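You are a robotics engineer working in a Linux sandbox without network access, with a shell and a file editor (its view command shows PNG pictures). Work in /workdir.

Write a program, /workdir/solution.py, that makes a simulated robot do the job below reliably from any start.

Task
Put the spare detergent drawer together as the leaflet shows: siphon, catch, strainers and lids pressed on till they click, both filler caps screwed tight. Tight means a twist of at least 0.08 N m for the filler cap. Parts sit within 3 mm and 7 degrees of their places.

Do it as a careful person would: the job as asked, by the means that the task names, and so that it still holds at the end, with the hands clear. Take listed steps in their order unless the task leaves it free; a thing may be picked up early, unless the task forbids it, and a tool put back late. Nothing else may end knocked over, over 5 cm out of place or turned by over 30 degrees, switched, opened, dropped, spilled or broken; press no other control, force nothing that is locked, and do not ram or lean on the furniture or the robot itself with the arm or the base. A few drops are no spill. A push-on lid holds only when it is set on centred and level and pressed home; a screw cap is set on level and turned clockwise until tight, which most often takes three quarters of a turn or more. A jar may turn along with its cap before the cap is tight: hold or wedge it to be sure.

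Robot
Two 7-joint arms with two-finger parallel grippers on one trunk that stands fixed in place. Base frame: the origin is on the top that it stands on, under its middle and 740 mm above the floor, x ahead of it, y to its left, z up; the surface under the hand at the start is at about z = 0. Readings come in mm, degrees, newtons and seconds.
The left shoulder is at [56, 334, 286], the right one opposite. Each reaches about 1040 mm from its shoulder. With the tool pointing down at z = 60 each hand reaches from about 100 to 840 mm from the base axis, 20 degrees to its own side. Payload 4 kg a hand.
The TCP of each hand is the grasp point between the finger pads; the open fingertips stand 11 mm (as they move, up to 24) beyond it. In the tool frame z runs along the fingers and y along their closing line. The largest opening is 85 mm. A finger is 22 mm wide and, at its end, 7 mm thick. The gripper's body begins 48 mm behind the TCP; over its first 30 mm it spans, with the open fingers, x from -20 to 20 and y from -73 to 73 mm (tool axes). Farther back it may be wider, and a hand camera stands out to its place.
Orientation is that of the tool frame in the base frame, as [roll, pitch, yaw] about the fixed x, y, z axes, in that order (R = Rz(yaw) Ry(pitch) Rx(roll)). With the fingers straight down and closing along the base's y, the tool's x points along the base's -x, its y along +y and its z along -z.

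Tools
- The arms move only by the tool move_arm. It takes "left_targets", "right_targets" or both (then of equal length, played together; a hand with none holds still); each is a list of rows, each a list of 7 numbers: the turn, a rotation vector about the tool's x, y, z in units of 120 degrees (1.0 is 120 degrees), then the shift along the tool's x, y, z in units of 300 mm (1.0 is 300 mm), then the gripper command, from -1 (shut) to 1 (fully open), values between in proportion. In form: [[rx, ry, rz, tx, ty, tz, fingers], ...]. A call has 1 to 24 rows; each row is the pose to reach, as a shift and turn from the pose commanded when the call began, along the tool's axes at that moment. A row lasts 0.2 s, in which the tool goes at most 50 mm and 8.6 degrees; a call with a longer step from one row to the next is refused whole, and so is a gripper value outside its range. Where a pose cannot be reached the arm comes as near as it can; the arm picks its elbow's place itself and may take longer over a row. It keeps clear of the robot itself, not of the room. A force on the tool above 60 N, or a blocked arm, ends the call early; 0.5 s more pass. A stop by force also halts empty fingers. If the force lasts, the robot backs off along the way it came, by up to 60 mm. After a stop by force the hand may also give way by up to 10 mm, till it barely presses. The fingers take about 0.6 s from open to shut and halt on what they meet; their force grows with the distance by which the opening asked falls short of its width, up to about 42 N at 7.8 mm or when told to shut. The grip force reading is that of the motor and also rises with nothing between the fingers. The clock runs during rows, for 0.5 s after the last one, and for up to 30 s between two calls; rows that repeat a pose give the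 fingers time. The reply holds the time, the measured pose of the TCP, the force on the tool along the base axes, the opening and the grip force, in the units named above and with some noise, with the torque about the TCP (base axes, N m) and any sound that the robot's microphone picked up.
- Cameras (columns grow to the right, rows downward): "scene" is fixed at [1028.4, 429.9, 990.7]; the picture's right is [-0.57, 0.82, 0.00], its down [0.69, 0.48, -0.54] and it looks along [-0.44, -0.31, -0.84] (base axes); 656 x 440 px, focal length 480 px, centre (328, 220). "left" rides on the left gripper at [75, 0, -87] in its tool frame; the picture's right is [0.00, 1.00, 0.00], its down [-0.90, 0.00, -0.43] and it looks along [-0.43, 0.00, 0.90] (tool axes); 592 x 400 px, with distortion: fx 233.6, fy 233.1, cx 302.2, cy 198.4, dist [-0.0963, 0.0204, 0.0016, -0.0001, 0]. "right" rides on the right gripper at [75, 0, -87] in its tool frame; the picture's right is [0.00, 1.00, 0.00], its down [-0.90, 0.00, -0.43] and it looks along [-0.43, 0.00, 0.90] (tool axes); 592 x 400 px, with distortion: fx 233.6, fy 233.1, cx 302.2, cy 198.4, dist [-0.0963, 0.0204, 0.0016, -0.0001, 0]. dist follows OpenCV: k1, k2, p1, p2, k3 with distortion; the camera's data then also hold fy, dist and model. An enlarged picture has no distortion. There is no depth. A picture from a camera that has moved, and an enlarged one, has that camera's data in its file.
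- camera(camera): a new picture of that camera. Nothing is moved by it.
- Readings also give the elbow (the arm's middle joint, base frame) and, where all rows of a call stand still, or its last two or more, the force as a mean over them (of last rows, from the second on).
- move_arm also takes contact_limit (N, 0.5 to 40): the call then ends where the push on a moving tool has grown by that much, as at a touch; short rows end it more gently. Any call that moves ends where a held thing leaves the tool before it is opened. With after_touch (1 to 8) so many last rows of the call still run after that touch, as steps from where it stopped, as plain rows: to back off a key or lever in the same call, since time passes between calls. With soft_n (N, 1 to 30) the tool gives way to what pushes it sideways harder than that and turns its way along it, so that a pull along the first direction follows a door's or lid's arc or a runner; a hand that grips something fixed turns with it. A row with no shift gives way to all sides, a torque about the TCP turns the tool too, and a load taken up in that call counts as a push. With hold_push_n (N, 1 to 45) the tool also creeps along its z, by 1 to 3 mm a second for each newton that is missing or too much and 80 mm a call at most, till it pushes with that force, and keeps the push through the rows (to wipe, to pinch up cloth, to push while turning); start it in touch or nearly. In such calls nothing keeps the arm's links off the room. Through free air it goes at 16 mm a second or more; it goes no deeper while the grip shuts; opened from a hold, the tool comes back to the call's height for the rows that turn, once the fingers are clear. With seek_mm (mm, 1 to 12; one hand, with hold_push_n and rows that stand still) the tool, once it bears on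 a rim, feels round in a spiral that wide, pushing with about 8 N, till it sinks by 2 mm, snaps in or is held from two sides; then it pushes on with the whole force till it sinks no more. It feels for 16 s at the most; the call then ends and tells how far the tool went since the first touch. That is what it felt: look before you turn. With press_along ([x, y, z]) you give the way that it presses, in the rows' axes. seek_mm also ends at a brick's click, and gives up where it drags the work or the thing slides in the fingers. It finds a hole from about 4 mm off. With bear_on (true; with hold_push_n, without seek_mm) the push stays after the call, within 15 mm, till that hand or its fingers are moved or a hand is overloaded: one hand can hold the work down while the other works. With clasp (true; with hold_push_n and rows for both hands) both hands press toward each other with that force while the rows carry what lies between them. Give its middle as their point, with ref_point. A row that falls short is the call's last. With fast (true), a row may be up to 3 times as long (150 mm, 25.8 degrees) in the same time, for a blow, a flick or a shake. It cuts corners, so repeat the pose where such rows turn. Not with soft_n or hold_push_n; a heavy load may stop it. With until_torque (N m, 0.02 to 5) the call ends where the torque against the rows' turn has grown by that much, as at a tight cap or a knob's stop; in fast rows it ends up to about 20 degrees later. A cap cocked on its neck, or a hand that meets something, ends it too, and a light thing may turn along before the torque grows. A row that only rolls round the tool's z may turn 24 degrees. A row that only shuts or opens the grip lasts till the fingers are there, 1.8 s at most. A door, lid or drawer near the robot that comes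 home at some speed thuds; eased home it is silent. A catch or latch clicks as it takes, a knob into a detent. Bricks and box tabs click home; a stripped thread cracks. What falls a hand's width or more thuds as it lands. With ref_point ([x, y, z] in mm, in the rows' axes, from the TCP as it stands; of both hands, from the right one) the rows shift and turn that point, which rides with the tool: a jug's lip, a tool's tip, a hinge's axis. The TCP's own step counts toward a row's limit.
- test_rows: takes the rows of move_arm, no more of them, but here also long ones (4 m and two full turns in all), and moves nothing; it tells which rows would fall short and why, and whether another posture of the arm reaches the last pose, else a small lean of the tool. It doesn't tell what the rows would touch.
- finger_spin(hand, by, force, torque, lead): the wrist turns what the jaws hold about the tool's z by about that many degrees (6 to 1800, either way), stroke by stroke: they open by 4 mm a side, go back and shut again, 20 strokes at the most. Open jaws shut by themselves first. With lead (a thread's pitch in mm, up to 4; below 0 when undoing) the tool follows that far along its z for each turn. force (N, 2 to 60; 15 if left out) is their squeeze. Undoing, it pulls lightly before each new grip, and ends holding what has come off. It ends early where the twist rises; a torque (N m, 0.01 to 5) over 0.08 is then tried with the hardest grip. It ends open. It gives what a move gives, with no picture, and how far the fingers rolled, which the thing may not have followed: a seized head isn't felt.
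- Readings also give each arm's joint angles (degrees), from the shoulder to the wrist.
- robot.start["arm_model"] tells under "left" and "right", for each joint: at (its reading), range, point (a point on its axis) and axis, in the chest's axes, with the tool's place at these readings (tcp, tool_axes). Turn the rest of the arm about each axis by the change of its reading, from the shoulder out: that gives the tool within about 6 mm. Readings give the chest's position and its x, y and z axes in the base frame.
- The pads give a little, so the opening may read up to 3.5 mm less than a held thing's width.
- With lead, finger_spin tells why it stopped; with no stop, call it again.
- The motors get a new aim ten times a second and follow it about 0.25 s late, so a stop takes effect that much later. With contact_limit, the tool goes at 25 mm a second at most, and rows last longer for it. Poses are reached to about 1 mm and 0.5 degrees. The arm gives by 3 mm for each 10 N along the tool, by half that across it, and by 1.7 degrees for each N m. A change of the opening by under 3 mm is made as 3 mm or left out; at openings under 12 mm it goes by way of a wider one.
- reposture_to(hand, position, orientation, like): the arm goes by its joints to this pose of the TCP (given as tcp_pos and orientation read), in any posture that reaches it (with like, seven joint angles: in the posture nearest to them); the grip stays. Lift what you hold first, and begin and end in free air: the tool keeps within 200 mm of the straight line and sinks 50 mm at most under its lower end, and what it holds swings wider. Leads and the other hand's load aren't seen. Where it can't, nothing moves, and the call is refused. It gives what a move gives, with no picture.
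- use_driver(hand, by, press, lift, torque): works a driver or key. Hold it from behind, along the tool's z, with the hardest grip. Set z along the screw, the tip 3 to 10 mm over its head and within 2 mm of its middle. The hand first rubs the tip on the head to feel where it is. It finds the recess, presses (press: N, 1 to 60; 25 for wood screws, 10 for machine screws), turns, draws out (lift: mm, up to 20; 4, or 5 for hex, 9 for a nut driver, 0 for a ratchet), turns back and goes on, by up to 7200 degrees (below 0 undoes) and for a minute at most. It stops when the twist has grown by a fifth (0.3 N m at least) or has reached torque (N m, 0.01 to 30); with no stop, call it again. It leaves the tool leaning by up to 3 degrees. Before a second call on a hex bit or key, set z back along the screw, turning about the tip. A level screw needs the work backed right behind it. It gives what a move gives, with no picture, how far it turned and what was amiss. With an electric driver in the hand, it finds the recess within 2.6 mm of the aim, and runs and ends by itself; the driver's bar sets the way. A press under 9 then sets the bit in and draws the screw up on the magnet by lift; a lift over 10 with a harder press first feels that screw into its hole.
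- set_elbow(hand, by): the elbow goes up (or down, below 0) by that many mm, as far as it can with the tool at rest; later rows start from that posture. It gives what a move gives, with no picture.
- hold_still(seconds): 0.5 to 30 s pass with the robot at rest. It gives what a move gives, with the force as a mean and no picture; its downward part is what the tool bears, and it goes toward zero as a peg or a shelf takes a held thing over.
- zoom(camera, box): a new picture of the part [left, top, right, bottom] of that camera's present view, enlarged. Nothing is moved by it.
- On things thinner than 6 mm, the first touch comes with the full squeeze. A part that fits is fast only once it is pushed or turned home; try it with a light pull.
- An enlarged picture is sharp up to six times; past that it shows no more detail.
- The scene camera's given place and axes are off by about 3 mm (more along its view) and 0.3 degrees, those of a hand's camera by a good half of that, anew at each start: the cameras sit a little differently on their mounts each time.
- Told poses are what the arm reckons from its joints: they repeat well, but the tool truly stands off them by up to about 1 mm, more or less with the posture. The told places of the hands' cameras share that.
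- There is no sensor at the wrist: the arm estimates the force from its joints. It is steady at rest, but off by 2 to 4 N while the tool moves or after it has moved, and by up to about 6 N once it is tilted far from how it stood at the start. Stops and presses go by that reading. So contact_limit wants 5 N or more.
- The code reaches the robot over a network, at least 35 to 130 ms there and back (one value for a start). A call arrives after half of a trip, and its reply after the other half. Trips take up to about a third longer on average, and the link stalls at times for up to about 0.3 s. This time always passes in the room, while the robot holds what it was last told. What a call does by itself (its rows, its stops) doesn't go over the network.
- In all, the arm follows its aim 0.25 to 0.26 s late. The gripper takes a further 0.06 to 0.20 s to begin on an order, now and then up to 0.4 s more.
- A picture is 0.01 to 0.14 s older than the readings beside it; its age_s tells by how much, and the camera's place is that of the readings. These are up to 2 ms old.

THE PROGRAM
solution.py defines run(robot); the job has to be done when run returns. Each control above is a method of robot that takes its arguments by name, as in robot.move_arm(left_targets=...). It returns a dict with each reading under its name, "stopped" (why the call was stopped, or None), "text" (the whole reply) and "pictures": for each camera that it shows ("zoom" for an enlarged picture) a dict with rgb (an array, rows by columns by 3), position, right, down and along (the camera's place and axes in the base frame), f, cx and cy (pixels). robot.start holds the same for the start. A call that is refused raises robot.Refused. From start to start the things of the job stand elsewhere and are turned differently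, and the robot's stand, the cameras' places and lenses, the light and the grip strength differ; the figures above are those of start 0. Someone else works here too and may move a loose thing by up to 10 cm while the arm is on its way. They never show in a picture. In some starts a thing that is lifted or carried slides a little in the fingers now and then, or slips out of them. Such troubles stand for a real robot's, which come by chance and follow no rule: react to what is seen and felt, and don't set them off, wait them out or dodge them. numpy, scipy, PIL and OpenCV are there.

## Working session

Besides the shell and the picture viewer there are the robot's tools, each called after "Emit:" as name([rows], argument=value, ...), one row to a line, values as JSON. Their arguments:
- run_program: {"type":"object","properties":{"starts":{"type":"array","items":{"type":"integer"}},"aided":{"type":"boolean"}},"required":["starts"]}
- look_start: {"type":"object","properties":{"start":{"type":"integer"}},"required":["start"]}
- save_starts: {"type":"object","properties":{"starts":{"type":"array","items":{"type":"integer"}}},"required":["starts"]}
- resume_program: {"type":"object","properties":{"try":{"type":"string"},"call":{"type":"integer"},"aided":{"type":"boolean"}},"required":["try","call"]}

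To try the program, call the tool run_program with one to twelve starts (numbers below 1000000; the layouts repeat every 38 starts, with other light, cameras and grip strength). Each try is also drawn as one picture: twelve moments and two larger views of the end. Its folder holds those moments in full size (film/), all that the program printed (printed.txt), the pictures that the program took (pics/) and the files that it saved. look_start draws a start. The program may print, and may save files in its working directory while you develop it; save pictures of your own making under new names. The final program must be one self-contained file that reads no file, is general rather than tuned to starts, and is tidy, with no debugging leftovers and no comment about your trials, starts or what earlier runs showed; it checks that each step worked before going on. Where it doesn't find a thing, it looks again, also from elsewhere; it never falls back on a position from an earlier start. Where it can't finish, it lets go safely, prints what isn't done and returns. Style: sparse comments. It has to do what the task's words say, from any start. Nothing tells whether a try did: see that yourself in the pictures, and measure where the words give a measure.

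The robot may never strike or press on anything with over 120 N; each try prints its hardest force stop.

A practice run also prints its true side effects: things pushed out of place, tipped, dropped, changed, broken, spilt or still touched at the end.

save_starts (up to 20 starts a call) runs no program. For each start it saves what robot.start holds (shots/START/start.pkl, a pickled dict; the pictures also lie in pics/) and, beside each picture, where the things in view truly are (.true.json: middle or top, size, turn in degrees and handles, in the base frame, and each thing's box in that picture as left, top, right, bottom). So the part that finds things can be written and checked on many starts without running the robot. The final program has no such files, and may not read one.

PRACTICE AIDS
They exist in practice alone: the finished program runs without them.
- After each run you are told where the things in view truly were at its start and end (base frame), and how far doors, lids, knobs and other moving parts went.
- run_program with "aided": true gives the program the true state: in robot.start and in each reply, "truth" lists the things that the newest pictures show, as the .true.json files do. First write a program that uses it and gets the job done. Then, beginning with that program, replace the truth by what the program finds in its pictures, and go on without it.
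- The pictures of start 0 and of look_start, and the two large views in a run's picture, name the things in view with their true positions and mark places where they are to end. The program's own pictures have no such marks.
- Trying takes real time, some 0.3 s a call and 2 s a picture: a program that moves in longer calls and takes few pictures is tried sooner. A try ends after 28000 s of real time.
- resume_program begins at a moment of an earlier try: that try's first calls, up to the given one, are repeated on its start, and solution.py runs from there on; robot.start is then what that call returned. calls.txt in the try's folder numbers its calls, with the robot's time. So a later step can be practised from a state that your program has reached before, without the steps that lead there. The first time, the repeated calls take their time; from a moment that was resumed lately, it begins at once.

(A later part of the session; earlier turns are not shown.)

View /tmp/m.png

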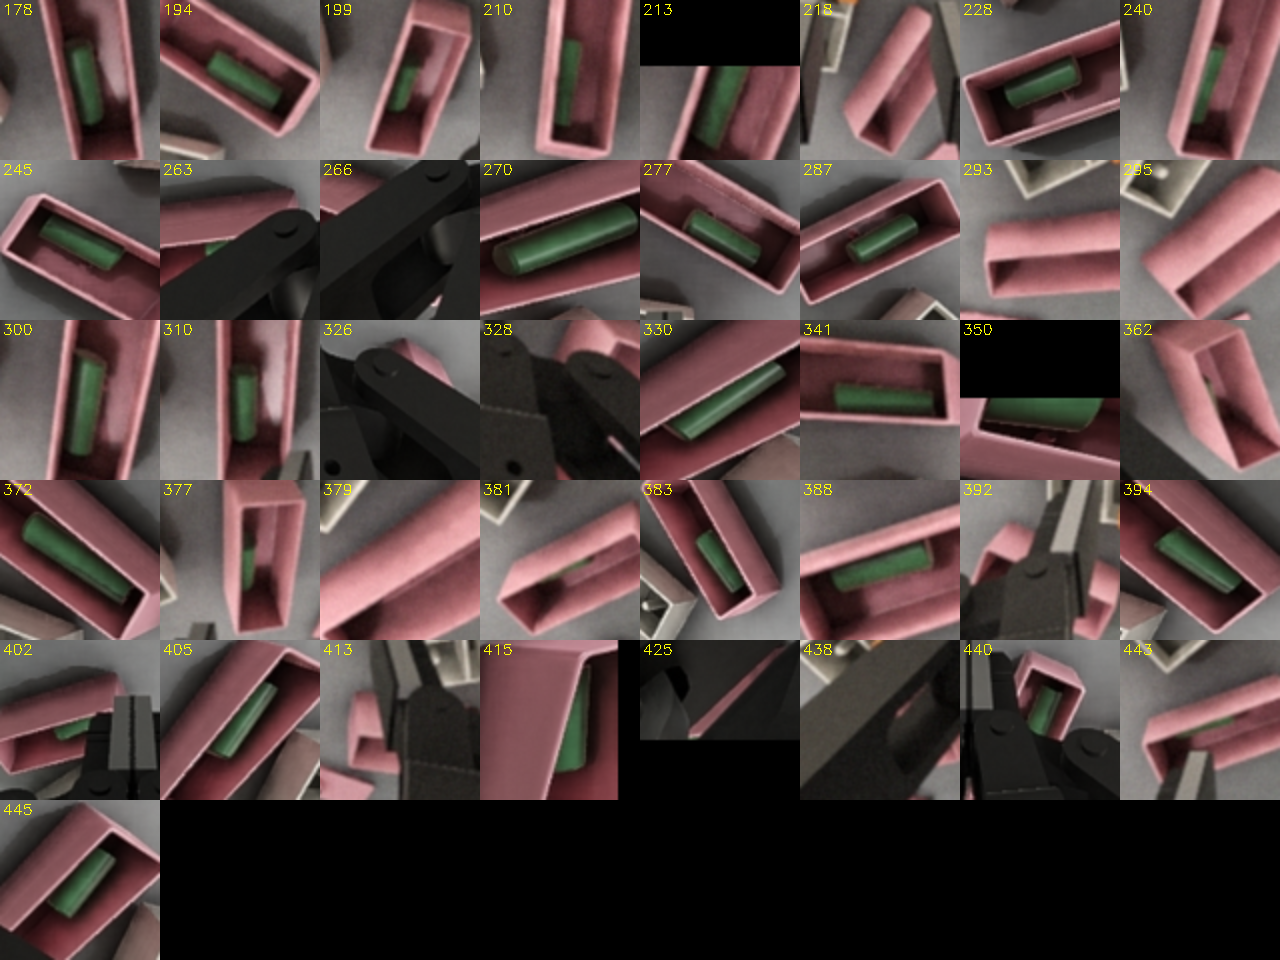

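```bash
cd /workdir && cat src/g_search.py; cat src/c_vision.py
```

```text
# ---------------------------------------------------------------- spotting things by their colour

SIGHT = 750.0  # mm within which a hand's camera is trusted to find a part


def table_grid(step, x=(-160, 1100), y=(-1100, 1100)):
    return np.stack(np.meshgrid(np.arange(*x, step), np.arange(*y, step), 0.0), -1).reshape(-1, 3)


def table_balance(view):
    """The gains that make the table grey 100; it is colder than the pale things on it."""
    spots = table_grid(10, (100, 560), (-450, 450))
    colours = view.colours(view.project(spots[view.sees(spots)]), 1.5)
    a, b = chroma(colours)
    plain = np.hypot(a - np.median(a), b - np.median(b)) < 0.2
    low, high = np.percentile((a - b)[plain], (10, 45))
    return 100 / np.median(colours[plain & (a - b >= low) & (a - b <= high)], 0)


def probes(shape, eye, depth, count=28):
    """Pairs of points just inside and just outside a shape's outline."""
    at, _, out, length, rim = shape.edges_from(eye)
    pairs = at[:, None] + out[:, None] * [[-depth], [depth]]
    covered = shape.hides(eye, (2 * pairs - eye).reshape(-1, 3), slack=0).reshape(-1, 2)
    run = np.cumsum(length * (rim & covered[:, 0] & ~covered[:, 1]) + 1e-9)
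    return pairs[np.searchsorted(run, (np.arange(count) + 0.5) / count * run[-1])]


def probe_depth(kind):
    return max(3.0, kind.shape.reach / 14)


@functools.cache
def probe_table(kind, way):
    """The probes of a thing that lies in one of its ways, for all slopes and bearings of the line of sight."""
    rest, shape = kind.rests[way], kind.coloured
    eyes = [[shape.middle + 700 * rest[:3, :3].T @ turn(Z, bearing) @ turn(Y, slope) @ Z
             for bearing in range(10, 370, 20)] for slope in range(7, 75, 15)]
    return apply(rest, [[probes(shape, eye, probe_depth(kind)) for eye in row] for row in eyes]).astype(np.float32)


def sample(image, pixels):
    flat = np.asarray(pixels, np.float32).reshape(-1, 2)
    rows = np.resize(flat, (len(flat) // 1000 + 1, 1000, 2))
    values = cv2.remap(image, rows, None, cv2.INTER_LINEAR, borderValue=np.nan)
    return values.ravel()[:len(flat)].reshape(pixels.shape[:-1])


def clearness(likeness, needed):
    """How evenly the pairs of probes have the colour inside and not outside; hidden probes are NaN."""
    worth = np.clip(3 * (likeness[..., 0] - likeness[..., 1]), 0, 1)
    count = np.isfinite(worth).sum(-1)
    mean, square = (np.nansum(worth ** k, -1) / np.maximum(count, 1) for k in (1, 2))
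    return (mean - 0.5 * np.sqrt(np.maximum(square - mean ** 2, 0))) * np.clip(count / needed, 0, 1) ** 1.5


def uncovered(view, others):
    """The pixels that show the table or things not yet known."""
    pixels = np.stack(np.meshgrid(*(np.arange(1, n, 3) for n in view.size)), -1)
    seen = view.sees(view.on_level(pixels.reshape(-1, 2), 2), others).reshape(pixels.shape[:2])
    seen = cv2.resize(seen.astype(np.uint8), view.size, interpolation=cv2.INTER_NEAREST)
    return cv2.erode(seen, np.ones((3, 3))) > 0


def colour_map(kind, view, mask):
    """How much each pixel has a kind's colour, and the same averaged over the kind's size."""
    size = kind.shape.reach * view.f / view.eye[2]
    likeness = kind.tint(cv2.GaussianBlur(view.rgb, (0, 0), 0.22 * probe_depth(kind)))
    if kind.tint is white:
        levels = np.clip(np.where(mask, likeness, 0) * 100 + 100, 0, 255).astype(np.uint8)
        likeness -= cv2.medianBlur(levels, 2 * min(int(1.5 * size), 100) + 1) / np.float32(100) - 1
    likeness = np.clip(likeness, 0, 1)
    return np.where(mask, likeness, np.nan), cv2.GaussianBlur(np.minimum(likeness, 0.4) * mask, (0, 0), 0.4 * size)


def sightings(kind, views, masks, ways=1, most=8, level=0.0):
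    """Poses on a level at which the views show a kind's colour in its outline, the clearest first."""
    depth, reach = probe_depth(kind), kind.shape.reach
    maps = [colour_map(kind, view, mask) for view, mask in zip(views, masks)]
    spots = table_grid(1.3 * depth) + level * Z
    spots = spots[np.min([np.linalg.norm(spots - view.eye, axis=1) for view in views], 0) < SIGHT + reach]
    if not len(spots):
        return []
    middles = spots + apply(kind.rests[0], kind.shape.middle)
    mass = np.nansum([sample(blobs, view.project(middles)) for view, (_, blobs) in zip(views, maps)], 0)
    spots = spots[np.argsort(-mass)[:np.clip((mass > 0.04).sum(), 1, 5000)]].astype(np.float32)
    found = []
    for way, rest in enumerate(kind.rests[:ways]):
        period = 360 / kind.turns if abs(rest[2, 2]) > 0.99 else 360
        yaws = np.linspace(0, period, 1 if period < 20 else int(period * reach / (80 * depth)), endpoint=False)
        sights = [unit(view.eye - spots - apply(rest, kind.shape.middle)) for view in views]
        scores = []
        for yaw in yaws:
            samples = []
            for view, sight, (likeness, _) in zip(views, sights, maps):
                slope = np.minimum(np.degrees(np.arccos(sight[:, 2])) // 15, 4).astype(int)
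                bearing = ((np.degrees(np.arctan2(sight[:, 1], sight[:, 0])) - yaw) // 20 % 18).astype(int)
                pairs = probe_table(kind, way)[slope, bearing].reshape(len(spots), -1, 3) @ turn(Z, -yaw)
                samples.append(sample(likeness, view.project(pairs + spots[:, None])))
            scores.append(clearness(np.concatenate(samples, 1).reshape(len(spots), -1, 2), 10 + 10 * len(views)))
        scores = np.array(scores)
        for _ in range(most):
            k, i = np.unravel_index(scores.argmax(), scores.shape)
            if scores[k, i] < 0.2:
                break
            found.append((scores[k, i], pose(turn(Z, yaws[k]), spots[i]) @ rest))
            alike = np.abs((yaws - yaws[k] + period / 2) % period - period / 2) < 45
            close = np.linalg.norm(spots - spots[i], axis=1) < reach
            scores[close & (alike[:, None] | (scores < 0.6 * scores[k, i]))] = 0
    return [T for _, T in sorted(found, key=lambda pair: -pair[0])[:most]]


def stands_out(kind, T, views, others):
    """How clearly the views show a kind's colour within its outline at a pose."""
    samples = []
    for view in views:
        pairs = apply(T, probes(kind.coloured, apply(inverse(T), view.eye), 0.7 * probe_depth(kind), 40))
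        pixels = view.project(pairs)
        seen = view.sees(pairs[:, 0], others) & view.sees(view.on_level(pixels[:, 1], pairs[:, 1, 2].min() - 1), others)
        samples.append(np.where(seen[:, None], kind.tint(view.colours(pixels, 1.5)), np.nan))
    return clearness(np.concatenate(samples), 10 + 12 * len(views))


def hollowness(kind, T, view, others, least_facing):
    """How much darker a view shows a thing's mouth than its rim; NaN where it does not show them."""
    pairs, facing = apply(T, kind.mouth), np.sign(kind.mouth[0, 0, 2] - 1) * T[:3, 2]
    pairs = pairs[view.sees(pairs[:, 0], others) & view.sees(pairs[:, 1], others)
                  & (unit(view.eye - pairs[:, 1]) @ facing > least_facing)]
    if len(pairs) < 12:
        return np.nan
    levels = np.log(view.colours(view.project(pairs), 1).sum(-1) + 20)
    return np.median(levels[:, 0] - levels[:, 1])


# ---------------------------------------------------------------- pictures and edge fitting

class View:
    """An undistorted picture with its camera's pose."""

    def __init__(self, picture, mount=np.eye(4), blockers=(), balance=(1, 1, 1)):
        axes = np.array([picture['right'], picture['down'], picture['along']], float).T
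        self.told = pose(Rotation.from_matrix(axes).as_matrix(), picture['position'])
        self.T = self.told @ mount
        self.f, self.centre = picture['f'], np.array([picture['cx'], picture['cy']]) - 0.5
        self.rgb = np.asarray(picture['rgb'], np.float32) * np.float32(balance)
        self.size = np.array(self.rgb.shape[1::-1])
        self.blockers = list(blockers)
        self.blurs = {}

    @property
    def eye(self):
        return self.T[:3, 3]

    def project(self, points):
        q = (points - self.eye) @ self.T[:3, :3]
        return self.centre + self.f * q[..., :2] / np.maximum(q[..., 2:], 1e-3)

    def rays(self, pixels):
        q = (np.asarray(pixels, float) - self.centre) / self.f
        return unit(np.concatenate([q, np.ones(q.shape[:-1] + (1,))], -1) @ self.T[:3, :3].T)

    def on_level(self, pixels, z):
        rays = self.rays(pixels)
        return self.eye + rays * ((z - self.eye[2]) / np.minimum(rays[..., 2], -1e-3))[..., None]

    def inside(self, pixels, border=2):
        return ((pixels > border) & (pixels < self.size - 1 - border)).all(-1)

    def sees(self, points, others=()):
        seen = self.inside(self.project(points))
        for shape, T in self.blockers + list(others):
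            back = inverse(T)
            eye, local = apply(back, self.eye), apply(back, points)
            ray = local - eye
            t = np.clip(ray @ (shape.middle - eye) / (ray * ray).sum(1), 0, 1)
            near = seen & (np.linalg.norm(eye + t[:, None] * ray - shape.middle, axis=1) < shape.reach)
            if near.any():
                seen[near] = ~shape.hides(eye, local[near])
        return seen

    def colours(self, pixels, blur=0.8):
        blur = round(blur * 2) / 2 or 0.5
        if blur not in self.blurs:
            self.blurs[blur] = cv2.GaussianBlur(self.rgb, (0, 0), blur)
        flat = np.asarray(pixels, np.float32).reshape(len(pixels), -1, 2)
        found = cv2.remap(self.blurs[blur], flat, None, cv2.INTER_LINEAR, borderMode=cv2.BORDER_REPLICATE)
        return found.reshape(np.shape(pixels)[:-1] + (3,))


def edge_peaks(view, pixels, normals, reach, tint, outline):
    """Along each normal: the offsets (px) and strengths of the four clearest edges."""
    step = max(0.75, reach / 24)
    count = int(np.ceil(reach / step)) + 4
    offsets = np.arange(-count, count + 1) * step
    lines = pixels[:, None] + normals[:, None] * offsets[:, None]
    aside = normals[:, None, ::-1] * (1, -1) * max(1.5, step)
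    profile = sum(view.colours(lines + k * aside, max(1.0, 0.6 * step)) for k in (-1, 0, 1)) / 3
    inner, outer = profile[:, :-4], profile[:, 4:]
    change = gaussian_filter1d(profile, 0.8, axis=1, order=1)[:, 2:-2] * 4
    grey = change.mean(-1)
    slope = np.sqrt(grey ** 2 + 3 * ((change - grey[..., None]) ** 2).sum(-1))
    contrast = slope / ((inner + outer).mean(-1) / 2 + 25)
    left, mid, right = slope[:, :-2], slope[:, 1:-1], slope[:, 2:]
    where = offsets[3:-3] + step * np.clip(0.5 * (left - right) / np.minimum(left - 2 * mid + right, -1e-6), -1, 1)
    contrast = contrast[:, 1:-1]
    strength = ((mid > left) & (mid >= right)) * contrast ** 2 / (contrast ** 2 + 0.045 ** 2)
    strength *= np.clip(contrast / (0.3 * contrast.max(1, keepdims=True) + 1e-6), 0.3, 1)
    if tint is not None:
        fall = np.clip(0.5 + (tint(inner) - tint(outer))[:, 1:-1] * 3, 0, 1)
        strength *= np.where(outline[:, None], 0.3 + 0.7 * fall, 0.65)
    best = np.argsort(-strength, axis=1)[:, :4]
    return np.take_along_axis(where, best, 1), np.take_along_axis(strength, best, 1)


class Edges:
    """A shape's visible edge points in some views, with the picture edges found near them (mm)."""

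    def __init__(self, shape, T, views, reach, tint=None, others=(), most=260):
        parts, about = [], apply(T, shape.middle)
        for index, view in enumerate(views):
            at, along, out, length, rim = shape.edges_from(apply(inverse(T), view.eye))
            at, along, out = apply(T, at), along @ T[:3, :3].T, out @ T[:3, :3].T
            keep = np.flatnonzero(view.sees(at, others) & (at[:, 2] > -3))
            if len(keep) < 4:
                continue
            thin = max(1.0, len(keep) / most)
            keep = keep[(np.arange(int(len(keep) / thin)) * thin).astype(int)]
            at, along, out, length, rim = at[keep], along[keep], out[keep], length[keep] * thin, rim[keep]
            pixels = view.project(at)
            normal = unit(view.project(at + 0.1 * along) - pixels)[:, ::-1] * (1, -1)
            moved = (view.project(at + 0.1 * out) - pixels) * 10
            scale = (normal * moved).sum(1)
            normal, scale = normal * np.sign(scale)[:, None], np.abs(scale)
            pixel = 1 / np.median(scale)
            offsets, strength = edge_peaks(view, pixels, normal, max(4.0, reach / pixel), tint, rim)
            parts.append((at, out, length, offsets / scale[:, None], strength,
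                          np.full(len(at), pixel), np.full(len(at), index)))
        self.count = sum(len(p[0]) for p in parts)
        if self.count:
            self.at, self.out, self.length, self.offsets, self.strength, self.pixel, self.view = (
                np.concatenate(c) for c in zip(*parts))
            self.gain = np.c_[self.out, np.cross(self.at - about, self.out)]
            self.weight = self.length / self.length.sum()

    def support(self, moves, width):
        """How well each row of moves (mm along the normals) puts the points on picture edges."""
        miss = (np.float32(self.offsets) - np.float32(moves[..., None])) / np.float32(width[:, None])
        return (np.float32(self.strength) / (1 + miss * miss) ** 2).max(-1) @ self.weight

    def matches(self, moves, width):
        miss = self.offsets - moves[:, None]
        worth = self.strength / (1 + (miss / width[:, None]) ** 2) ** 2
        best = worth.argmax(1)[:, None]
        return np.take_along_axis(miss, best, 1)[:, 0], np.take_along_axis(worth, best, 1)[:, 0]


class Fit:
    """A pose, how well the edges in sight support it, and their length against the shape's size."""

    def __init__(self, T, score=0.0, seen=0.0):
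        self.T, self.score, self.seen, self.worth = T, score, seen, 0.0


def spread(shift=(0, 0, 0), swing=(0, 0, 0), axes=np.eye(3)):
    """Standard deviations (mm, degrees) along and about some axes, as columns of twists."""
    columns = np.zeros((6, 6))
    columns[:3, :3] = axes * np.broadcast_to(shift, 3)
    columns[3:, 3:] = axes * np.radians(np.broadcast_to(swing, 3))
    return columns[:, np.abs(columns).sum(0) > 0]


def fit(shape, start, views, prior, tint=None, others=(), wobble=0.0):
    """Move a shape from its start pose, within the prior, until its edges lie on those of the views.

    Each view may stand off its reckoned place by about wobble mm.
    """
    about = apply(start, shape.middle)
    size = prior.shape[1]
    lever = np.r_[1, 1, 1, [0.8 * shape.reach] * 3]
    reach = 2.5 * np.sqrt(((prior * lever[:, None]) ** 2).sum(1)).max() + 2 * wobble
    x = np.zeros(size + (3 * len(views) if wobble else 0))
    random = np.random.default_rng(1)
    fine = 0
    for _ in range(8):
        edges = Edges(shape, twisted(start, prior @ x[:size], about), views, reach, tint, others)
        if edges.count < 8:
            return Fit(start)
        gain = edges.gain @ prior
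        floor = np.maximum(1.3 * edges.pixel, 0.3)
        if reach > 4 * np.median(floor) + 2 * wobble:
            mean, cloud = np.zeros(size), random.normal(size=(150 * size, size))
            cloud *= min(1.3, 0.5 * reach / (np.abs(gain).sum(1).mean() / 2 + 1e-6))
            for shrink in (4, 6, 9):
                tries = np.vstack([np.zeros(size), mean, mean + cloud])
                worth = edges.support(tries @ gain.T, np.maximum(floor + wobble, reach / shrink))
                worth -= 0.002 * ((tries + x[:size]) ** 2).sum(1)
                elite = tries[np.argsort(-worth)[:4 * size]]
                mean = elite[0]
                cloud = random.normal(size=(100 * size, len(elite))) @ (elite - elite.mean(0)) / np.sqrt(len(elite))
        else:
            mean = np.zeros(size)
        if wobble:
            mine = edges.view[:, None] == np.arange(len(views))
            gain = np.c_[gain, (mine[:, :, None] * edges.out[:, None] * wobble).reshape(edges.count, -1)]
        step = np.r_[mean, x[size:]]
        base = np.r_[x[:size], np.zeros(len(x) - size)]
        noise = np.maximum(0.6 * edges.pixel, 0.1)
        for shrink in (4, 5, 6, 8, 10, 12):
            miss, worth = edges.matches(gain @ step, np.maximum(floor, reach / shrink))
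            weight = worth * edges.weight * 16 * np.sqrt(len(views)) / noise ** 2
            information = (gain.T * weight) @ gain + np.eye(len(x))
            step += np.linalg.solve(information, gain.T @ (weight * miss) - base - step)
        x = base + step
        least = 4 * np.median(floor) + 2 * wobble
        fine += reach <= least
        if fine == 2:
            break
        reach = max(reach / 2.5, 0.99 * least)
    score = edges.matches(gain @ step, 1.5 * floor)[1] @ edges.weight
    return Fit(twisted(start, prior @ x[:size], about), score, edges.length.sum() / (8 * shape.reach))
```

```bash
cd /workdir && ls runs/048_start457/*.pkl | head -3; cat > /tmp/a.py <<'EOF'
exec(open('/workdir/dev/replay.py').read())
R='/workdir/runs/048_start457'
G={g[0]:g for g in groups(R,176,452)}
for n in (178,194,228,245,270,277,287,300,310,341,372,394,405,445):
    job=state(sorted(glob.glob(R+'/state*.pkl'))[0]); p=job.parts[2]; p.forget(); p.tumbled=True
    hand=which(job,R,n); views=rig(job,R,G[n],hand,hand.opening)
    whole=views[0]; gs=job.guesses(p,whole,None)
    near=[T for T in gs if np.linalg.norm(apply(T,p.shape.middle)-(336,-240,20))<35]
    out=[]
    for T in near:
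        v=hand.look(apply(T,p.shape.middle)+CORNERS*(50,50,20)); f=job.identify(p,[v],T)
        out.append(f'[{apply(f.T,p.shape.middle)-(336,-240,20)} t{tilt_of(f.T):.0f} s{f.score:.2f} w{f.worth:.2f}]')
    c=whole.colours(whole.project(np.array([[336.,-240,25]])),1)
    print(n,len(G[n]),len(gs),len(near),'tint',p.kind.tint(c),np.array(chroma(c)).ravel()*100,*out[:4])
EOF
OPENBLAS_NUM_THREADS=1 python3 /tmp/a.py
```

```text
runs/048_start457/state0174.pkl
runs/048_start457/state0274.pkl
runs/048_start457/state0374.pkl
178 14 20 4 tint [0.8] [-30.5 -29. ] [[ 0.8  0.4 16. ] t23 s0.37 w0.07] [[ 2.9  0.2 22.5] t21 s0.37 w0.08] [[-4.8 -0.1 -6.6] t100 s0.48 w-0.01] [[-2.2  0.4 -7.5] t77 s0.51 w-0.02]
194 4 7 6 tint [0.9] [-34.  -31.7] [[-0.5 -0.3 -2.4] t81 s0.59 w0.01] [[ 0.   0.6 -6.2] t90 s0.53 w0.03] [[ 7.1 -1.2 12.8] t0 s0.25 w0.00] [[ 7.1 -3.8 12.8] t180 s0.26 w0.04]
228 11 22 4 tint [0.8] [-30.1 -24.1] [[-0.5  0.1 -0.8] t78 s0.60 w-0.01] [[-3.2  0.3 -6.3] t90 s0.48 w0.00] [[16.2 -2.9 12.8] t180 s0.24 w0.01] [[14.7  6.1 12.8] t0 s0.22 w0.00]
245 12 18 4 tint [1.] [-34.5 -29.6] [[ 2.8 -0.9  9.8] t19 s0.35 w0.00] [[-17.3  -5.1  12.7] t180 s0.24 w0.04] [[ 1.2 -0.5 -6.3] t90 s0.47 w0.02] [[-0.7  0.1  1.4] t79 s0.63 w0.31]
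270 4 20 3 tint [0.8] [-29.1 -22.8] [[-0.6 -1.6 -6.3] t90 s0.36 w0.00] [[ 2.4 -7.2 -6.3] t90 s0.55 w0.05] [[-0.1 -2.3 -6.3] t90 s0.53 w0.02]
277 9 22 4 tint [0.7] [-26.3 -22.3] [[ 0.3  1.5 12.8] t0 s0.19 w0.00] [[16.8  2.6 12.8] t180 s0.24 w0.05] [[2.4 0.2 1. ] t78 s0.62 w-0.03] [[ 0.3 -0.2 -6.2] t90 s0.52 w0.06]
287 5 19 3 tint [0.7] [-26.3 -20.8] [[-0.1 -0.1 -6.3] t90 s0.46 w-0.01] [[-1.1  0.8 -6.3] t90 s0.38 w0.00] [[-1.1  0.8 -6.3] t90 s0.38 w0.00]
300 9 14 4 tint [0.8] [-28.3 -26.2] [[18.7  4.2 12.7] t0 s0.35 w0.00] [[13.4 -1.5 12.7] t0 s0.33 w0.00] [[-0.8  0.2  0.7] t78 s0.61 w-0.03] [[-3.3 -8.4 -6.2] t90 s0.42 w0.00]
310 10 13 3 tint [0.9] [-35.1 -32.3] [[ 4.2  1.  12.8] t180 s0.28 w0.04] [[-0.8  0.1 12.8] t0 s0.28 w0.00] [[-15.8  -1.3  -6.2] t90 s0.34 w0.00]
341 7 10 4 tint [0.9] [-36.4 -34.2] [[ 3.5  3.9 12.8] t0 s0.25 w0.00] [[-0.9 -0.1 -6.2] t90 s0.46 w-0.02] [[ 0.2  0.1 -3. ] t76 s0.62 w0.00] [[ 4.   2.7 12.8] t0 s0.26 w0.00]
372 4 5 4 tint [1.] [-39.6 -33.6] [[ 3.4  0.8 -6.2] t90 s0.50 w0.01] [[ 3.9  5.1 -6.3] t90 s0.49 w0.00] [[ 4.2  3.9 -6.2] t90 s0.52 w0.00] [[ 3.1  3.5 -6.3] t90 s0.51 w0.00]
394 7 14 4 tint [1.] [-34.6 -29.7] [[-0.5  0.2 -6.3] t90 s0.52 w0.02] [[ 1.6 -2.5 -0.5] t80 s0.73 w0.03] [[ 1.7 -3.2  0.8] t79 s0.73 w0.03] [[ 1.2  0.7 -6.3] t90 s0.53 w0.02]
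405 7 20 4 tint [0.8] [-28.3 -22.1] [[-0.3 -0.6 -6.3] t90 s0.68 w0.01] [[-0.6 -0.7 -6.3] t90 s0.75 w0.01] [[ 0.7 -3.5 -1.5] t81 s0.81 w0.02] [[-0.7 -0.6 -6.3] t90 s0.74 w0.02]
445 8 0 0 tint [1.] [-34.9 -27.5]
```

```bash
cd /workdir && cat > /tmp/p3.py <<'EOF'
import sys; sys.path.insert(0,'/workdir/dev')
from sub import *
between('src/g_search.py','def stands_out(','def hollowness(','''def stands_out(kind, T, views, others, grounds):
    """How clearly the views show a kind's colour within its outline at a pose, except against some grounds."""
    samples = []
    for view in views:
        pairs = apply(T, probes(kind.coloured, apply(inverse(T), view.eye), 0.7 * probe_depth(kind), 40))
        pixels = view.project(pairs)
        behind = view.on_level(pixels, pairs[:, 1, 2].min() - 1 if grounds is others else 1)
        seen = view.sees(pairs[:, 0], others) & view.sees(behind[:, 1], grounds)
        if grounds is not others:
            seen &= view.sees(behind[:, 0], grounds)
        samples.append(np.where(seen[:, None], kind.tint(view.colours(pixels, 1.5)), np.nan))
    return clearness(np.concatenate(samples), 10 + 12 * len(views))


''')
sub('src/h_sight.py','''        found.worth = found.score * stands_out(thing.kind, found.T, views, self.room.screens([thing]))
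''','''        screens = self.room.screens([thing])
        unlike = [t for t in self.things if t.kind.tint not in (thing.kind.tint, cream if thing.kind.tint is white else None)]
        grounds = [screens] + [self.room.screens([thing] + unlike)] * thing.tumbled
        found.worth = found.score * max(stands_out(thing.kind, found.T, views, screens, g) for g in grounds)
''')
EOF
python3 /tmp/p3.py; OPENBLAS_NUM_THREADS=1 python3 /tmp/a.py; cat dev/epi.py
```

```text
178 14 20 4 tint [0.8] [-30.5 -29. ] [[ 0.8  0.4 16. ] t23 s0.37 w0.07] [[ 2.9  0.2 22.5] t21 s0.37 w0.08] [[-4.8 -0.1 -6.6] t100 s0.48 w-0.01] [[-2.2  0.4 -7.5] t77 s0.51 w-0.02]
194 4 7 6 tint [0.9] [-34.  -31.7] [[-0.5 -0.3 -2.4] t81 s0.59 w0.01] [[ 0.   0.6 -6.2] t90 s0.53 w0.03] [[ 7.1 -1.2 12.8] t0 s0.25 w0.02] [[ 7.1 -3.8 12.8] t180 s0.26 w0.04]
228 11 22 4 tint [0.8] [-30.1 -24.1] [[-0.5  0.1 -0.8] t78 s0.60 w-0.01] [[-3.2  0.3 -6.3] t90 s0.48 w0.00] [[16.2 -2.9 12.8] t180 s0.24 w0.01] [[14.7  6.1 12.8] t0 s0.22 w0.02]
245 12 18 4 tint [1.] [-34.5 -29.6] [[ 2.8 -0.9  9.8] t19 s0.35 w0.02] [[-17.3  -5.1  12.7] t180 s0.24 w0.04] [[ 1.2 -0.5 -6.3] t90 s0.47 w0.02] [[-0.7  0.1  1.4] t79 s0.63 w0.31]
270 4 20 3 tint [0.8] [-29.1 -22.8] [[-0.6 -1.6 -6.3] t90 s0.36 w0.12] [[ 2.4 -7.2 -6.3] t90 s0.55 w0.10] [[-0.1 -2.3 -6.3] t90 s0.53 w0.16]
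277 9 22 4 tint [0.7] [-26.3 -22.3] [[ 0.3  1.5 12.8] t0 s0.19 w0.01] [[16.8  2.6 12.8] t180 s0.24 w0.05] [[2.4 0.2 1. ] t78 s0.62 w-0.03] [[ 0.3 -0.2 -6.2] t90 s0.52 w0.06]
287 5 19 3 tint [0.7] [-26.3 -20.8] [[-0.1 -0.1 -6.3] t90 s0.46 w-0.01] [[-1.1  0.8 -6.3] t90 s0.38 w0.00] [[-1.1  0.8 -6.3] t90 s0.38 w0.00]
300 9 14 4 tint [0.8] [-28.3 -26.2] [[18.7  4.2 12.7] t0 s0.35 w0.00] [[13.4 -1.5 12.7] t0 s0.33 w0.08] [[-0.8  0.2  0.7] t78 s0.61 w-0.03] [[-3.3 -8.4 -6.2] t90 s0.42 w0.09]
310 10 13 3 tint [0.9] [-35.1 -32.3] [[ 4.2  1.  12.8] t180 s0.28 w0.04] [[-0.8  0.1 12.8] t0 s0.28 w0.01] [[-15.8  -1.3  -6.2] t90 s0.34 w0.00]
341 7 10 4 tint [0.9] [-36.4 -34.2] [[ 3.5  3.9 12.8] t0 s0.25 w0.06] [[-0.9 -0.1 -6.2] t90 s0.46 w-0.02] [[ 0.2  0.1 -3. ] t76 s0.62 w0.00] [[ 4.   2.7 12.8] t0 s0.26 w0.03]
372 4 5 4 tint [1.] [-39.6 -33.6] [[ 3.4  0.8 -6.2] t90 s0.50 w0.26] [[ 3.9  5.1 -6.3] t90 s0.49 w0.00] [[ 4.2  3.9 -6.2] t90 s0.52 w0.07] [[ 3.1  3.5 -6.3] t90 s0.51 w0.08]
394 7 14 4 tint [1.] [-34.6 -29.7] [[-0.5  0.2 -6.3] t90 s0.52 w0.29] [[ 1.6 -2.5 -0.5] t80 s0.73 w0.39] [[ 1.7 -3.2  0.8] t79 s0.73 w0.38] [[ 1.2  0.7 -6.3] t90 s0.53 w0.31]
405 7 20 4 tint [0.8] [-28.3 -22.1] [[-0.3 -0.6 -6.3] t90 s0.68 w0.52] [[-0.6 -0.7 -6.3] t90 s0.75 w0.57] [[ 0.7 -3.5 -1.5] t81 s0.81 w0.57] [[-0.7 -0.6 -6.3] t90 s0.74 w0.58]
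445 8 0 0 tint [1.] [-34.9 -27.5]
# episodes of scans after a drop, replayed offline: python3 dev/epi.py OUT [filters]
exec(open('/workdir/dev/replay.py').read())
import re
def collect(names):
    out=[]
    for r in sorted(sum((glob.glob(f'/workdir/runs/{a}*') for a in names),[])):
        calls=[(int(l.split()[0]),float(l.split()[1]),l.split()[3]) for l in open(r+'/calls.txt') if l.strip() and l.split()[0].isdigit()]
        truth=pickle.load(open(r+'/truth.pkl','rb')); ep=None; last=None
        for l in open(r+'/log.txt'):
            if m:=re.search(r'DROP (.*) from',l): ep=dict(run=r,part=m[1],state=None,scans=[]); out.append(ep)
            if m:=re.search(r' #(\d+) (take|search|recover|insert|hand_over|set_down|withdraw|work_free) ?(.*?)( cost.*)?$',l):
                if ep and ep['state'] is None and m[2]=='search': ep['state']=int(m[1])
                if ep and (m[2] in('insert','hand_over','set_down','withdraw') or m[2]=='take' and m[3]!=ep['part']): ep=None
                last=m[2]
            if ep and re.search(r'fit\d+ low',l): ep=None
            if ep and (m:=re.match(r' *([\d.]+) +scan (left|right)',l)) and len(ep['scans'])<4:
                t=float(m[1]); i=max(i for i,c in enumerate(calls) if c[1]<=t+0.05 and c[2]!='zoom'); z=[]
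                while i+1<len(calls) and calls[i+1][2]=='zoom': i+=1; z.append(calls[i][0])
                if z: ep['scans'].append(dict(hand=m[2],zooms=z,step=last,truth=[t for n in z for t in truth.get(n,[])]))
                if last=='work_free': ep=None
    return [e for e in out if e['state'] and e['scans']]
def short(n): return n.split(' of ')[0].replace('detergent ','').replace('softener ','')
def play(i,ims=None):
    e=EP[i]; job=state(f"{e['run']}/state{e['state']:04d}.pkl"); part=[p for p in job.parts if p.name==e['part']][0]; part.tumbled=True
    key=part.name.split(' of ')[0].replace(' lid',' tank lid'); others=[p.middle for p in job.parts if p.kind is part.kind and p is not part and p.known]; res=[]
    for s in e['scans']:
        hand=job.hands[s['hand']=='right']; op=hand.opening if s['step']=='search' else np.min(part.kind.grasps.widths)+8
        views=rig(job,e['run'],s['zooms'],hand,op)
        if views[0].f>300: continue
        T=[t for t in s['truth'] if t['name']==key and all(np.linalg.norm(np.array(t['centre'])-o)>9 for o in others)]
        t0=time.process_time(); job.scan(hand,views[0],[part]); dt=time.process_time()-t0
        if not T: continue
        t=T[-1]
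        if part.known:
            err=np.linalg.norm(part.middle-t['centre']); a=abs(tilt_of(part.T)-t['tilt'])
            res.append((0 if err<3.5 and a<4 else 1 if err<8 and a<15 else 2,round(err),round(tilt_of(part.T)),t['tilt'],round(float(part.trust),2),dt))
        else: res.append((3,0,0,t['tilt'],0,dt))
        if ims is not None:
            im=draw(hand.look(np.array(t['centre'])+CORNERS*part.shape.reach*.7),[(part.shape,part.T)] if part.known else []); cv2.putText(im,f'{i} {res[-1][:5]}',(4,24),0,.8,(0,255,255),2); ims.append(im)
    return i,res
def report(R,level=9):
    import collections; S=collections.defaultdict(lambda:np.zeros((2,4),int))
    for i,res in R:
        if not res: continue
        n=short(EP[i]['part']); S[n][0,res[0][0]]+=1; S[n][1,res[-1][0]]+=1
        if res[-1][0]>=level: print(i,EP[i]['run'][-12:].replace('start',''),n,[r[:5] for r in res])
    for n,s in S.items(): print(f'{n:14s} first {s[0]} last {s[1]}')
    print('all',*sum(S.values()),'time %.1f'%np.mean([r[5] for _,res in R for r in res]))
if os.path.exists('/tmp/epi.pkl'): EP=pickle.load(open('/tmp/epi.pkl','rb'))
if __name__=='__main__':
    if sys.argv[1]=='collect': EP=collect(sys.argv[2:]); pickle.dump(EP,open('/tmp/epi.pkl','wb')); print(len(EP),sum(len(e['scans']) for e in EP))
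    elif sys.argv[1]=='report': report(pickle.load(open(sys.argv[2],'rb')),int(sys.argv[3]))
    elif sys.argv[1]=='show':
        ims=[]
        for i in sys.argv[2:]: print(play(int(i),ims))
        sheet(ims)
    else:
        from multiprocessing import Pool
        ids=[i for i,e in enumerate(EP) if len(sys.argv)<3 or str(i) in sys.argv[2:] or short(e['part']) in sys.argv[2:]]
        with Pool(2) as P: R=P.map(play,ids,1)
        pickle.dump(R,open(sys.argv[1],'wb')); report(R,2)
```

```bash
cd /workdir && cat > /tmp/b.py <<'EOF'
exec(open('/workdir/dev/replay.py').read())
R='/workdir/runs/048_start457'
G={g[0]:g for g in groups(R,176,452)}; ims=[]
for n in (194,228,277,300):
    job=state(sorted(glob.glob(R+'/state*.pkl'))[0]); p=job.parts[2]; p.forget(); p.tumbled=True
    hand=which(job,R,n); views=rig(job,R,G[n],hand,hand.opening)
    whole=views[0]; gs=job.guesses(p,whole,None)
    near=[T for T in gs if np.linalg.norm(apply(T,p.shape.middle)-(336,-240,20))<35]
    v=hand.look(np.array([336.,-240,20])+CORNERS*(50,50,20))
    f=max((job.identify(p,[v],T) for T in near),key=lambda f:f.score)
    pairs = apply(f.T, probes(p.kind.coloured, apply(inverse(f.T), v.eye), 0.7 * probe_depth(p.kind), 40))
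    c=v.colours(v.project(pairs),1.5); print(n,v.f,v.sees(pairs[:,0],job.room.screens([p])).sum()); print((np.array(chroma(c[::3,0]))*100).round()); print(p.kind.tint(c)[::3].T)
    ims.append(_draw(v,[(p.shape,f.T)]))
sheet(ims,2,1)
EOF
OPENBLAS_NUM_THREADS=1 python3 /tmp/b.py
```

```text
194 854.1 40
[[ 31.  24.  15.  12.   3.  23.  19.  18.  11.   6.  26.   1.  28. -40.]
 [-15. -13. -21. -22. -28. -15. -16. -18. -23. -24. -21. -28. -11. -38.]]
[[0.  0.  0.  0.  0.  0.  0.  0.  0.  0.  0.  0.  0.  0.8]
 [0.  0.  0.  0.  0.  0.  0.  0.  0.  0.  0.  0.  0.  0. ]]
228 970.5 40
[[ 21.  25.  20.  19.  18.   8.   6.   1.  -1. -10.  -7.  31.  10.  30.]
 [-15. -12. -16. -17. -17. -22. -23. -25. -25. -30. -28.  -9. -22.  -9.]]
[[0. 0. 0. 0. 0. 0. 0. 0. 0. 0. 0. 0. 0. 0.]
 [0. 0. 0. 0. 0. 0. 0. 0. 0. 0. 0. 0. 0. 0.]]
277 836.2 40
[[ 28.  27.  25.  28.  33.  -6.  -4.  -4.  -1.  -6.  19.  -7.  22.  32.]
 [-12. -13. -15. -12.  -9. -28. -28. -27. -26. -29. -17. -30. -12.  -8.]]
[[0. 0. 0. 0. 0. 0. 0. 0. 0. 0. 0. 0. 0. 0.]
 [0. 0. 0. 0. 0. 0. 0. 0. 0. 0. 0. 0. 0. 0.]]
300 634.1 40
[[ 23.  35.  36.  39.  40.   1.  -1.   0.   2.  -0.  42.  32.  30.  30.]
 [-20. -12.  -7. -10.  -9. -28. -29. -29. -26. -31.  -7. -11. -12. -12.]]
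[[0. 0. 0. 0. 0. 0. 0. 0. 0. 0. 0. 0. 0. 0.]
 [0. 0. 0. 0. 0. 0. 0. 0. 0. 0. 0. 0. 0. 0.]]
```

View /tmp/m.png

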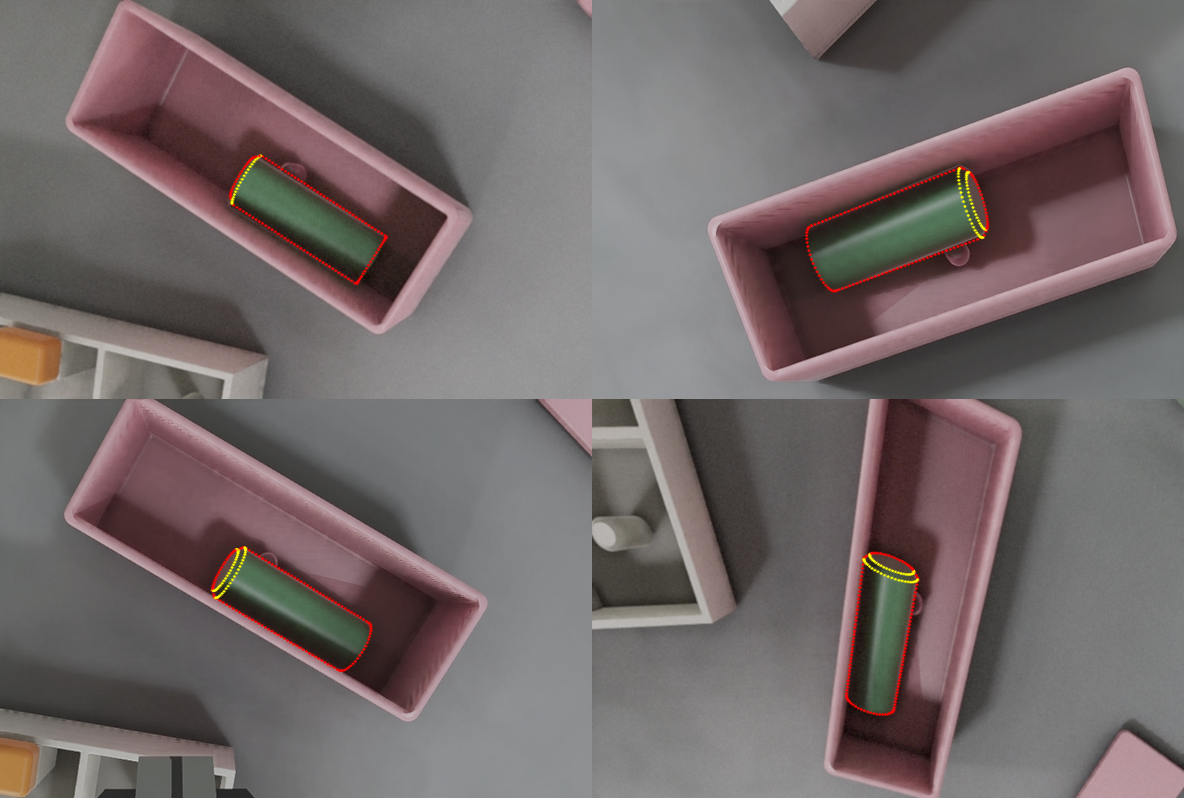

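```bash
cd /workdir && cat > /tmp/p3.py <<'EOF'
import sys; sys.path.insert(0,'/workdir/dev')
from sub import *
between('src/g_search.py','def stands_out(','def hollowness(','''def stands_out(kind, T, views, others, vessel=None):
    """How clearly the views show a kind's colour within its outline at a pose; a vessel round it tints its edges."""
    samples, depth = [], probe_depth(kind) * (2.2 if vessel else 0.7)
    beside = [(shape, at) for shape, at in others if not vessel or shape is not vessel.shape]
    for view in views:
        pairs = apply(T, probes(kind.coloured, apply(inverse(T), view.eye), depth, 40))
        pixels = view.project(pairs)
        seen = view.sees(pairs[:, 0], others) & view.sees(view.on_level(pixels[:, 1], pairs[:, 1, 2].min() - 1), beside)
        samples.append(np.where(seen[:, None], kind.tint(view.colours(pixels, 1.5)), np.nan))
    return clearness(np.concatenate(samples), 10 + 12 * len(views))


''')
between('src/h_sight.py','    def rated(','    def reconsider(','''    def vessel_round(self, thing, T):
        """The tank or the tray in which a small thing at a pose lies, if any."""
        vessels = (t for t in self.things[::-1] if t.kind.is_vessel and t.known and thing.shape.reach < 60)
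        return next((t for t in vessels if t.encloses(apply(T, thing.shape.middle))), None)

    def rated(self, thing, found, views):
        vessel = self.vessel_round(thing, found.T) if thing.tumbled else None
        found.worth = found.score * stands_out(thing.kind, found.T, views, self.room.screens([thing]), vessel)
        return found

''')
sub('src/b_parts.py','tray_fittings().marks), cream)','tray_fittings().marks), cream, is_vessel=True)')
sub('src/i_job.py','''            tanks = [t for t in self.parts if t.kind.is_vessel and t.known and t is not part]
            tank = next((tank for tank in tanks if tank.encloses(part.middle)), None)
            return self.empty(tank, part) if tank else self.work_free(part, planner)
''','''            tank = self.vessel_round(part, part.T)
            return self.empty(tank, part) if tank in self.parts else self.work_free(part, planner)
''')
EOF
python3 /tmp/p3.py; OPENBLAS_NUM_THREADS=1 python3 /tmp/a.py | cut -c1-250; python3 dev/build.py dev/spy.py dev/e20.py dev/e21.py
```

```text
178 14 20 4 tint [0.8] [-30.5 -29. ] [[ 0.8  0.4 16. ] t23 s0.37 w0.13] [[ 2.9  0.2 22.5] t21 s0.37 w0.13] [[-4.8 -0.1 -6.6] t100 s0.48 w0.30] [[-2.2  0.4 -7.5] t77 s0.51 w0.24]
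194 4 7 6 tint [0.9] [-34.  -31.7] [[-0.5 -0.3 -2.4] t81 s0.59 w0.44] [[ 0.   0.6 -6.2] t90 s0.53 w0.43] [[ 7.1 -1.2 12.8] t0 s0.25 w0.09] [[ 7.1 -3.8 12.8] t180 s0.26 w0.11]
228 11 22 4 tint [0.8] [-30.1 -24.1] [[-0.5  0.1 -0.8] t78 s0.60 w0.48] [[-3.2  0.3 -6.3] t90 s0.48 w0.38] [[16.2 -2.9 12.8] t180 s0.24 w0.13] [[14.7  6.1 12.8] t0 s0.22 w0.04]
245 12 18 4 tint [1.] [-34.5 -29.6] [[ 2.8 -0.9  9.8] t19 s0.35 w0.28] [[-17.3  -5.1  12.7] t180 s0.24 w0.11] [[ 1.2 -0.5 -6.3] t90 s0.47 w0.33] [[-0.7  0.1  1.4] t79 s0.63 w0.22]
270 4 20 3 tint [0.8] [-29.1 -22.8] [[-0.6 -1.6 -6.3] t90 s0.36 w0.07] [[ 2.4 -7.2 -6.3] t90 s0.55 w-0.00] [[-0.1 -2.3 -6.3] t90 s0.53 w0.11]
277 9 22 4 tint [0.7] [-26.3 -22.3] [[ 0.3  1.5 12.8] t0 s0.19 w0.06] [[16.8  2.6 12.8] t180 s0.24 w0.20] [[2.4 0.2 1. ] t78 s0.62 w0.29] [[ 0.3 -0.2 -6.2] t90 s0.52 w0.25]
287 5 19 3 tint [0.7] [-26.3 -20.8] [[-0.1 -0.1 -6.3] t90 s0.46 w0.36] [[-1.1  0.8 -6.3] t90 s0.38 w0.29] [[-1.1  0.8 -6.3] t90 s0.38 w0.29]
300 9 14 4 tint [0.8] [-28.3 -26.2] [[18.7  4.2 12.7] t0 s0.35 w0.15] [[13.4 -1.5 12.7] t0 s0.33 w0.19] [[-0.8  0.2  0.7] t78 s0.61 w0.24] [[-3.3 -8.4 -6.2] t90 s0.42 w0.11]
310 10 13 3 tint [0.9] [-35.1 -32.3] [[ 4.2  1.  12.8] t180 s0.28 w0.14] [[-0.8  0.1 12.8] t0 s0.28 w0.14] [[-15.8  -1.3  -6.2] t90 s0.34 w0.06]
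341 7 10 4 tint [0.9] [-36.4 -34.2] [[ 3.5  3.9 12.8] t0 s0.25 w0.06] [[-0.9 -0.1 -6.2] t90 s0.46 w0.18] [[ 0.2  0.1 -3. ] t76 s0.62 w0.24] [[ 4.   2.7 12.8] t0 s0.26 w0.10]
372 4 5 4 tint [1.] [-39.6 -33.6] [[ 3.4  0.8 -6.2] t90 s0.50 w0.16] [[ 3.9  5.1 -6.3] t90 s0.49 w0.36] [[ 4.2  3.9 -6.2] t90 s0.52 w0.29] [[ 3.1  3.5 -6.3] t90 s0.51 w0.25]
394 7 14 4 tint [1.] [-34.6 -29.7] [[-0.5  0.2 -6.3] t90 s0.52 w0.18] [[ 1.6 -2.5 -0.5] t80 s0.73 w0.23] [[ 1.7 -3.2  0.8] t79 s0.73 w0.22] [[ 1.2  0.7 -6.3] t90 s0.53 w0.19]
405 7 20 4 tint [0.8] [-28.3 -22.1] [[-0.3 -0.6 -6.3] t90 s0.68 w0.51] [[-0.6 -0.7 -6.3] t90 s0.75 w0.54] [[ 0.7 -3.5 -1.5] t81 s0.81 w0.56] [[-0.7 -0.6 -6.3] t90 s0.74 w0.55]
445 8 0 0 tint [1.] [-34.9 -27.5]
```

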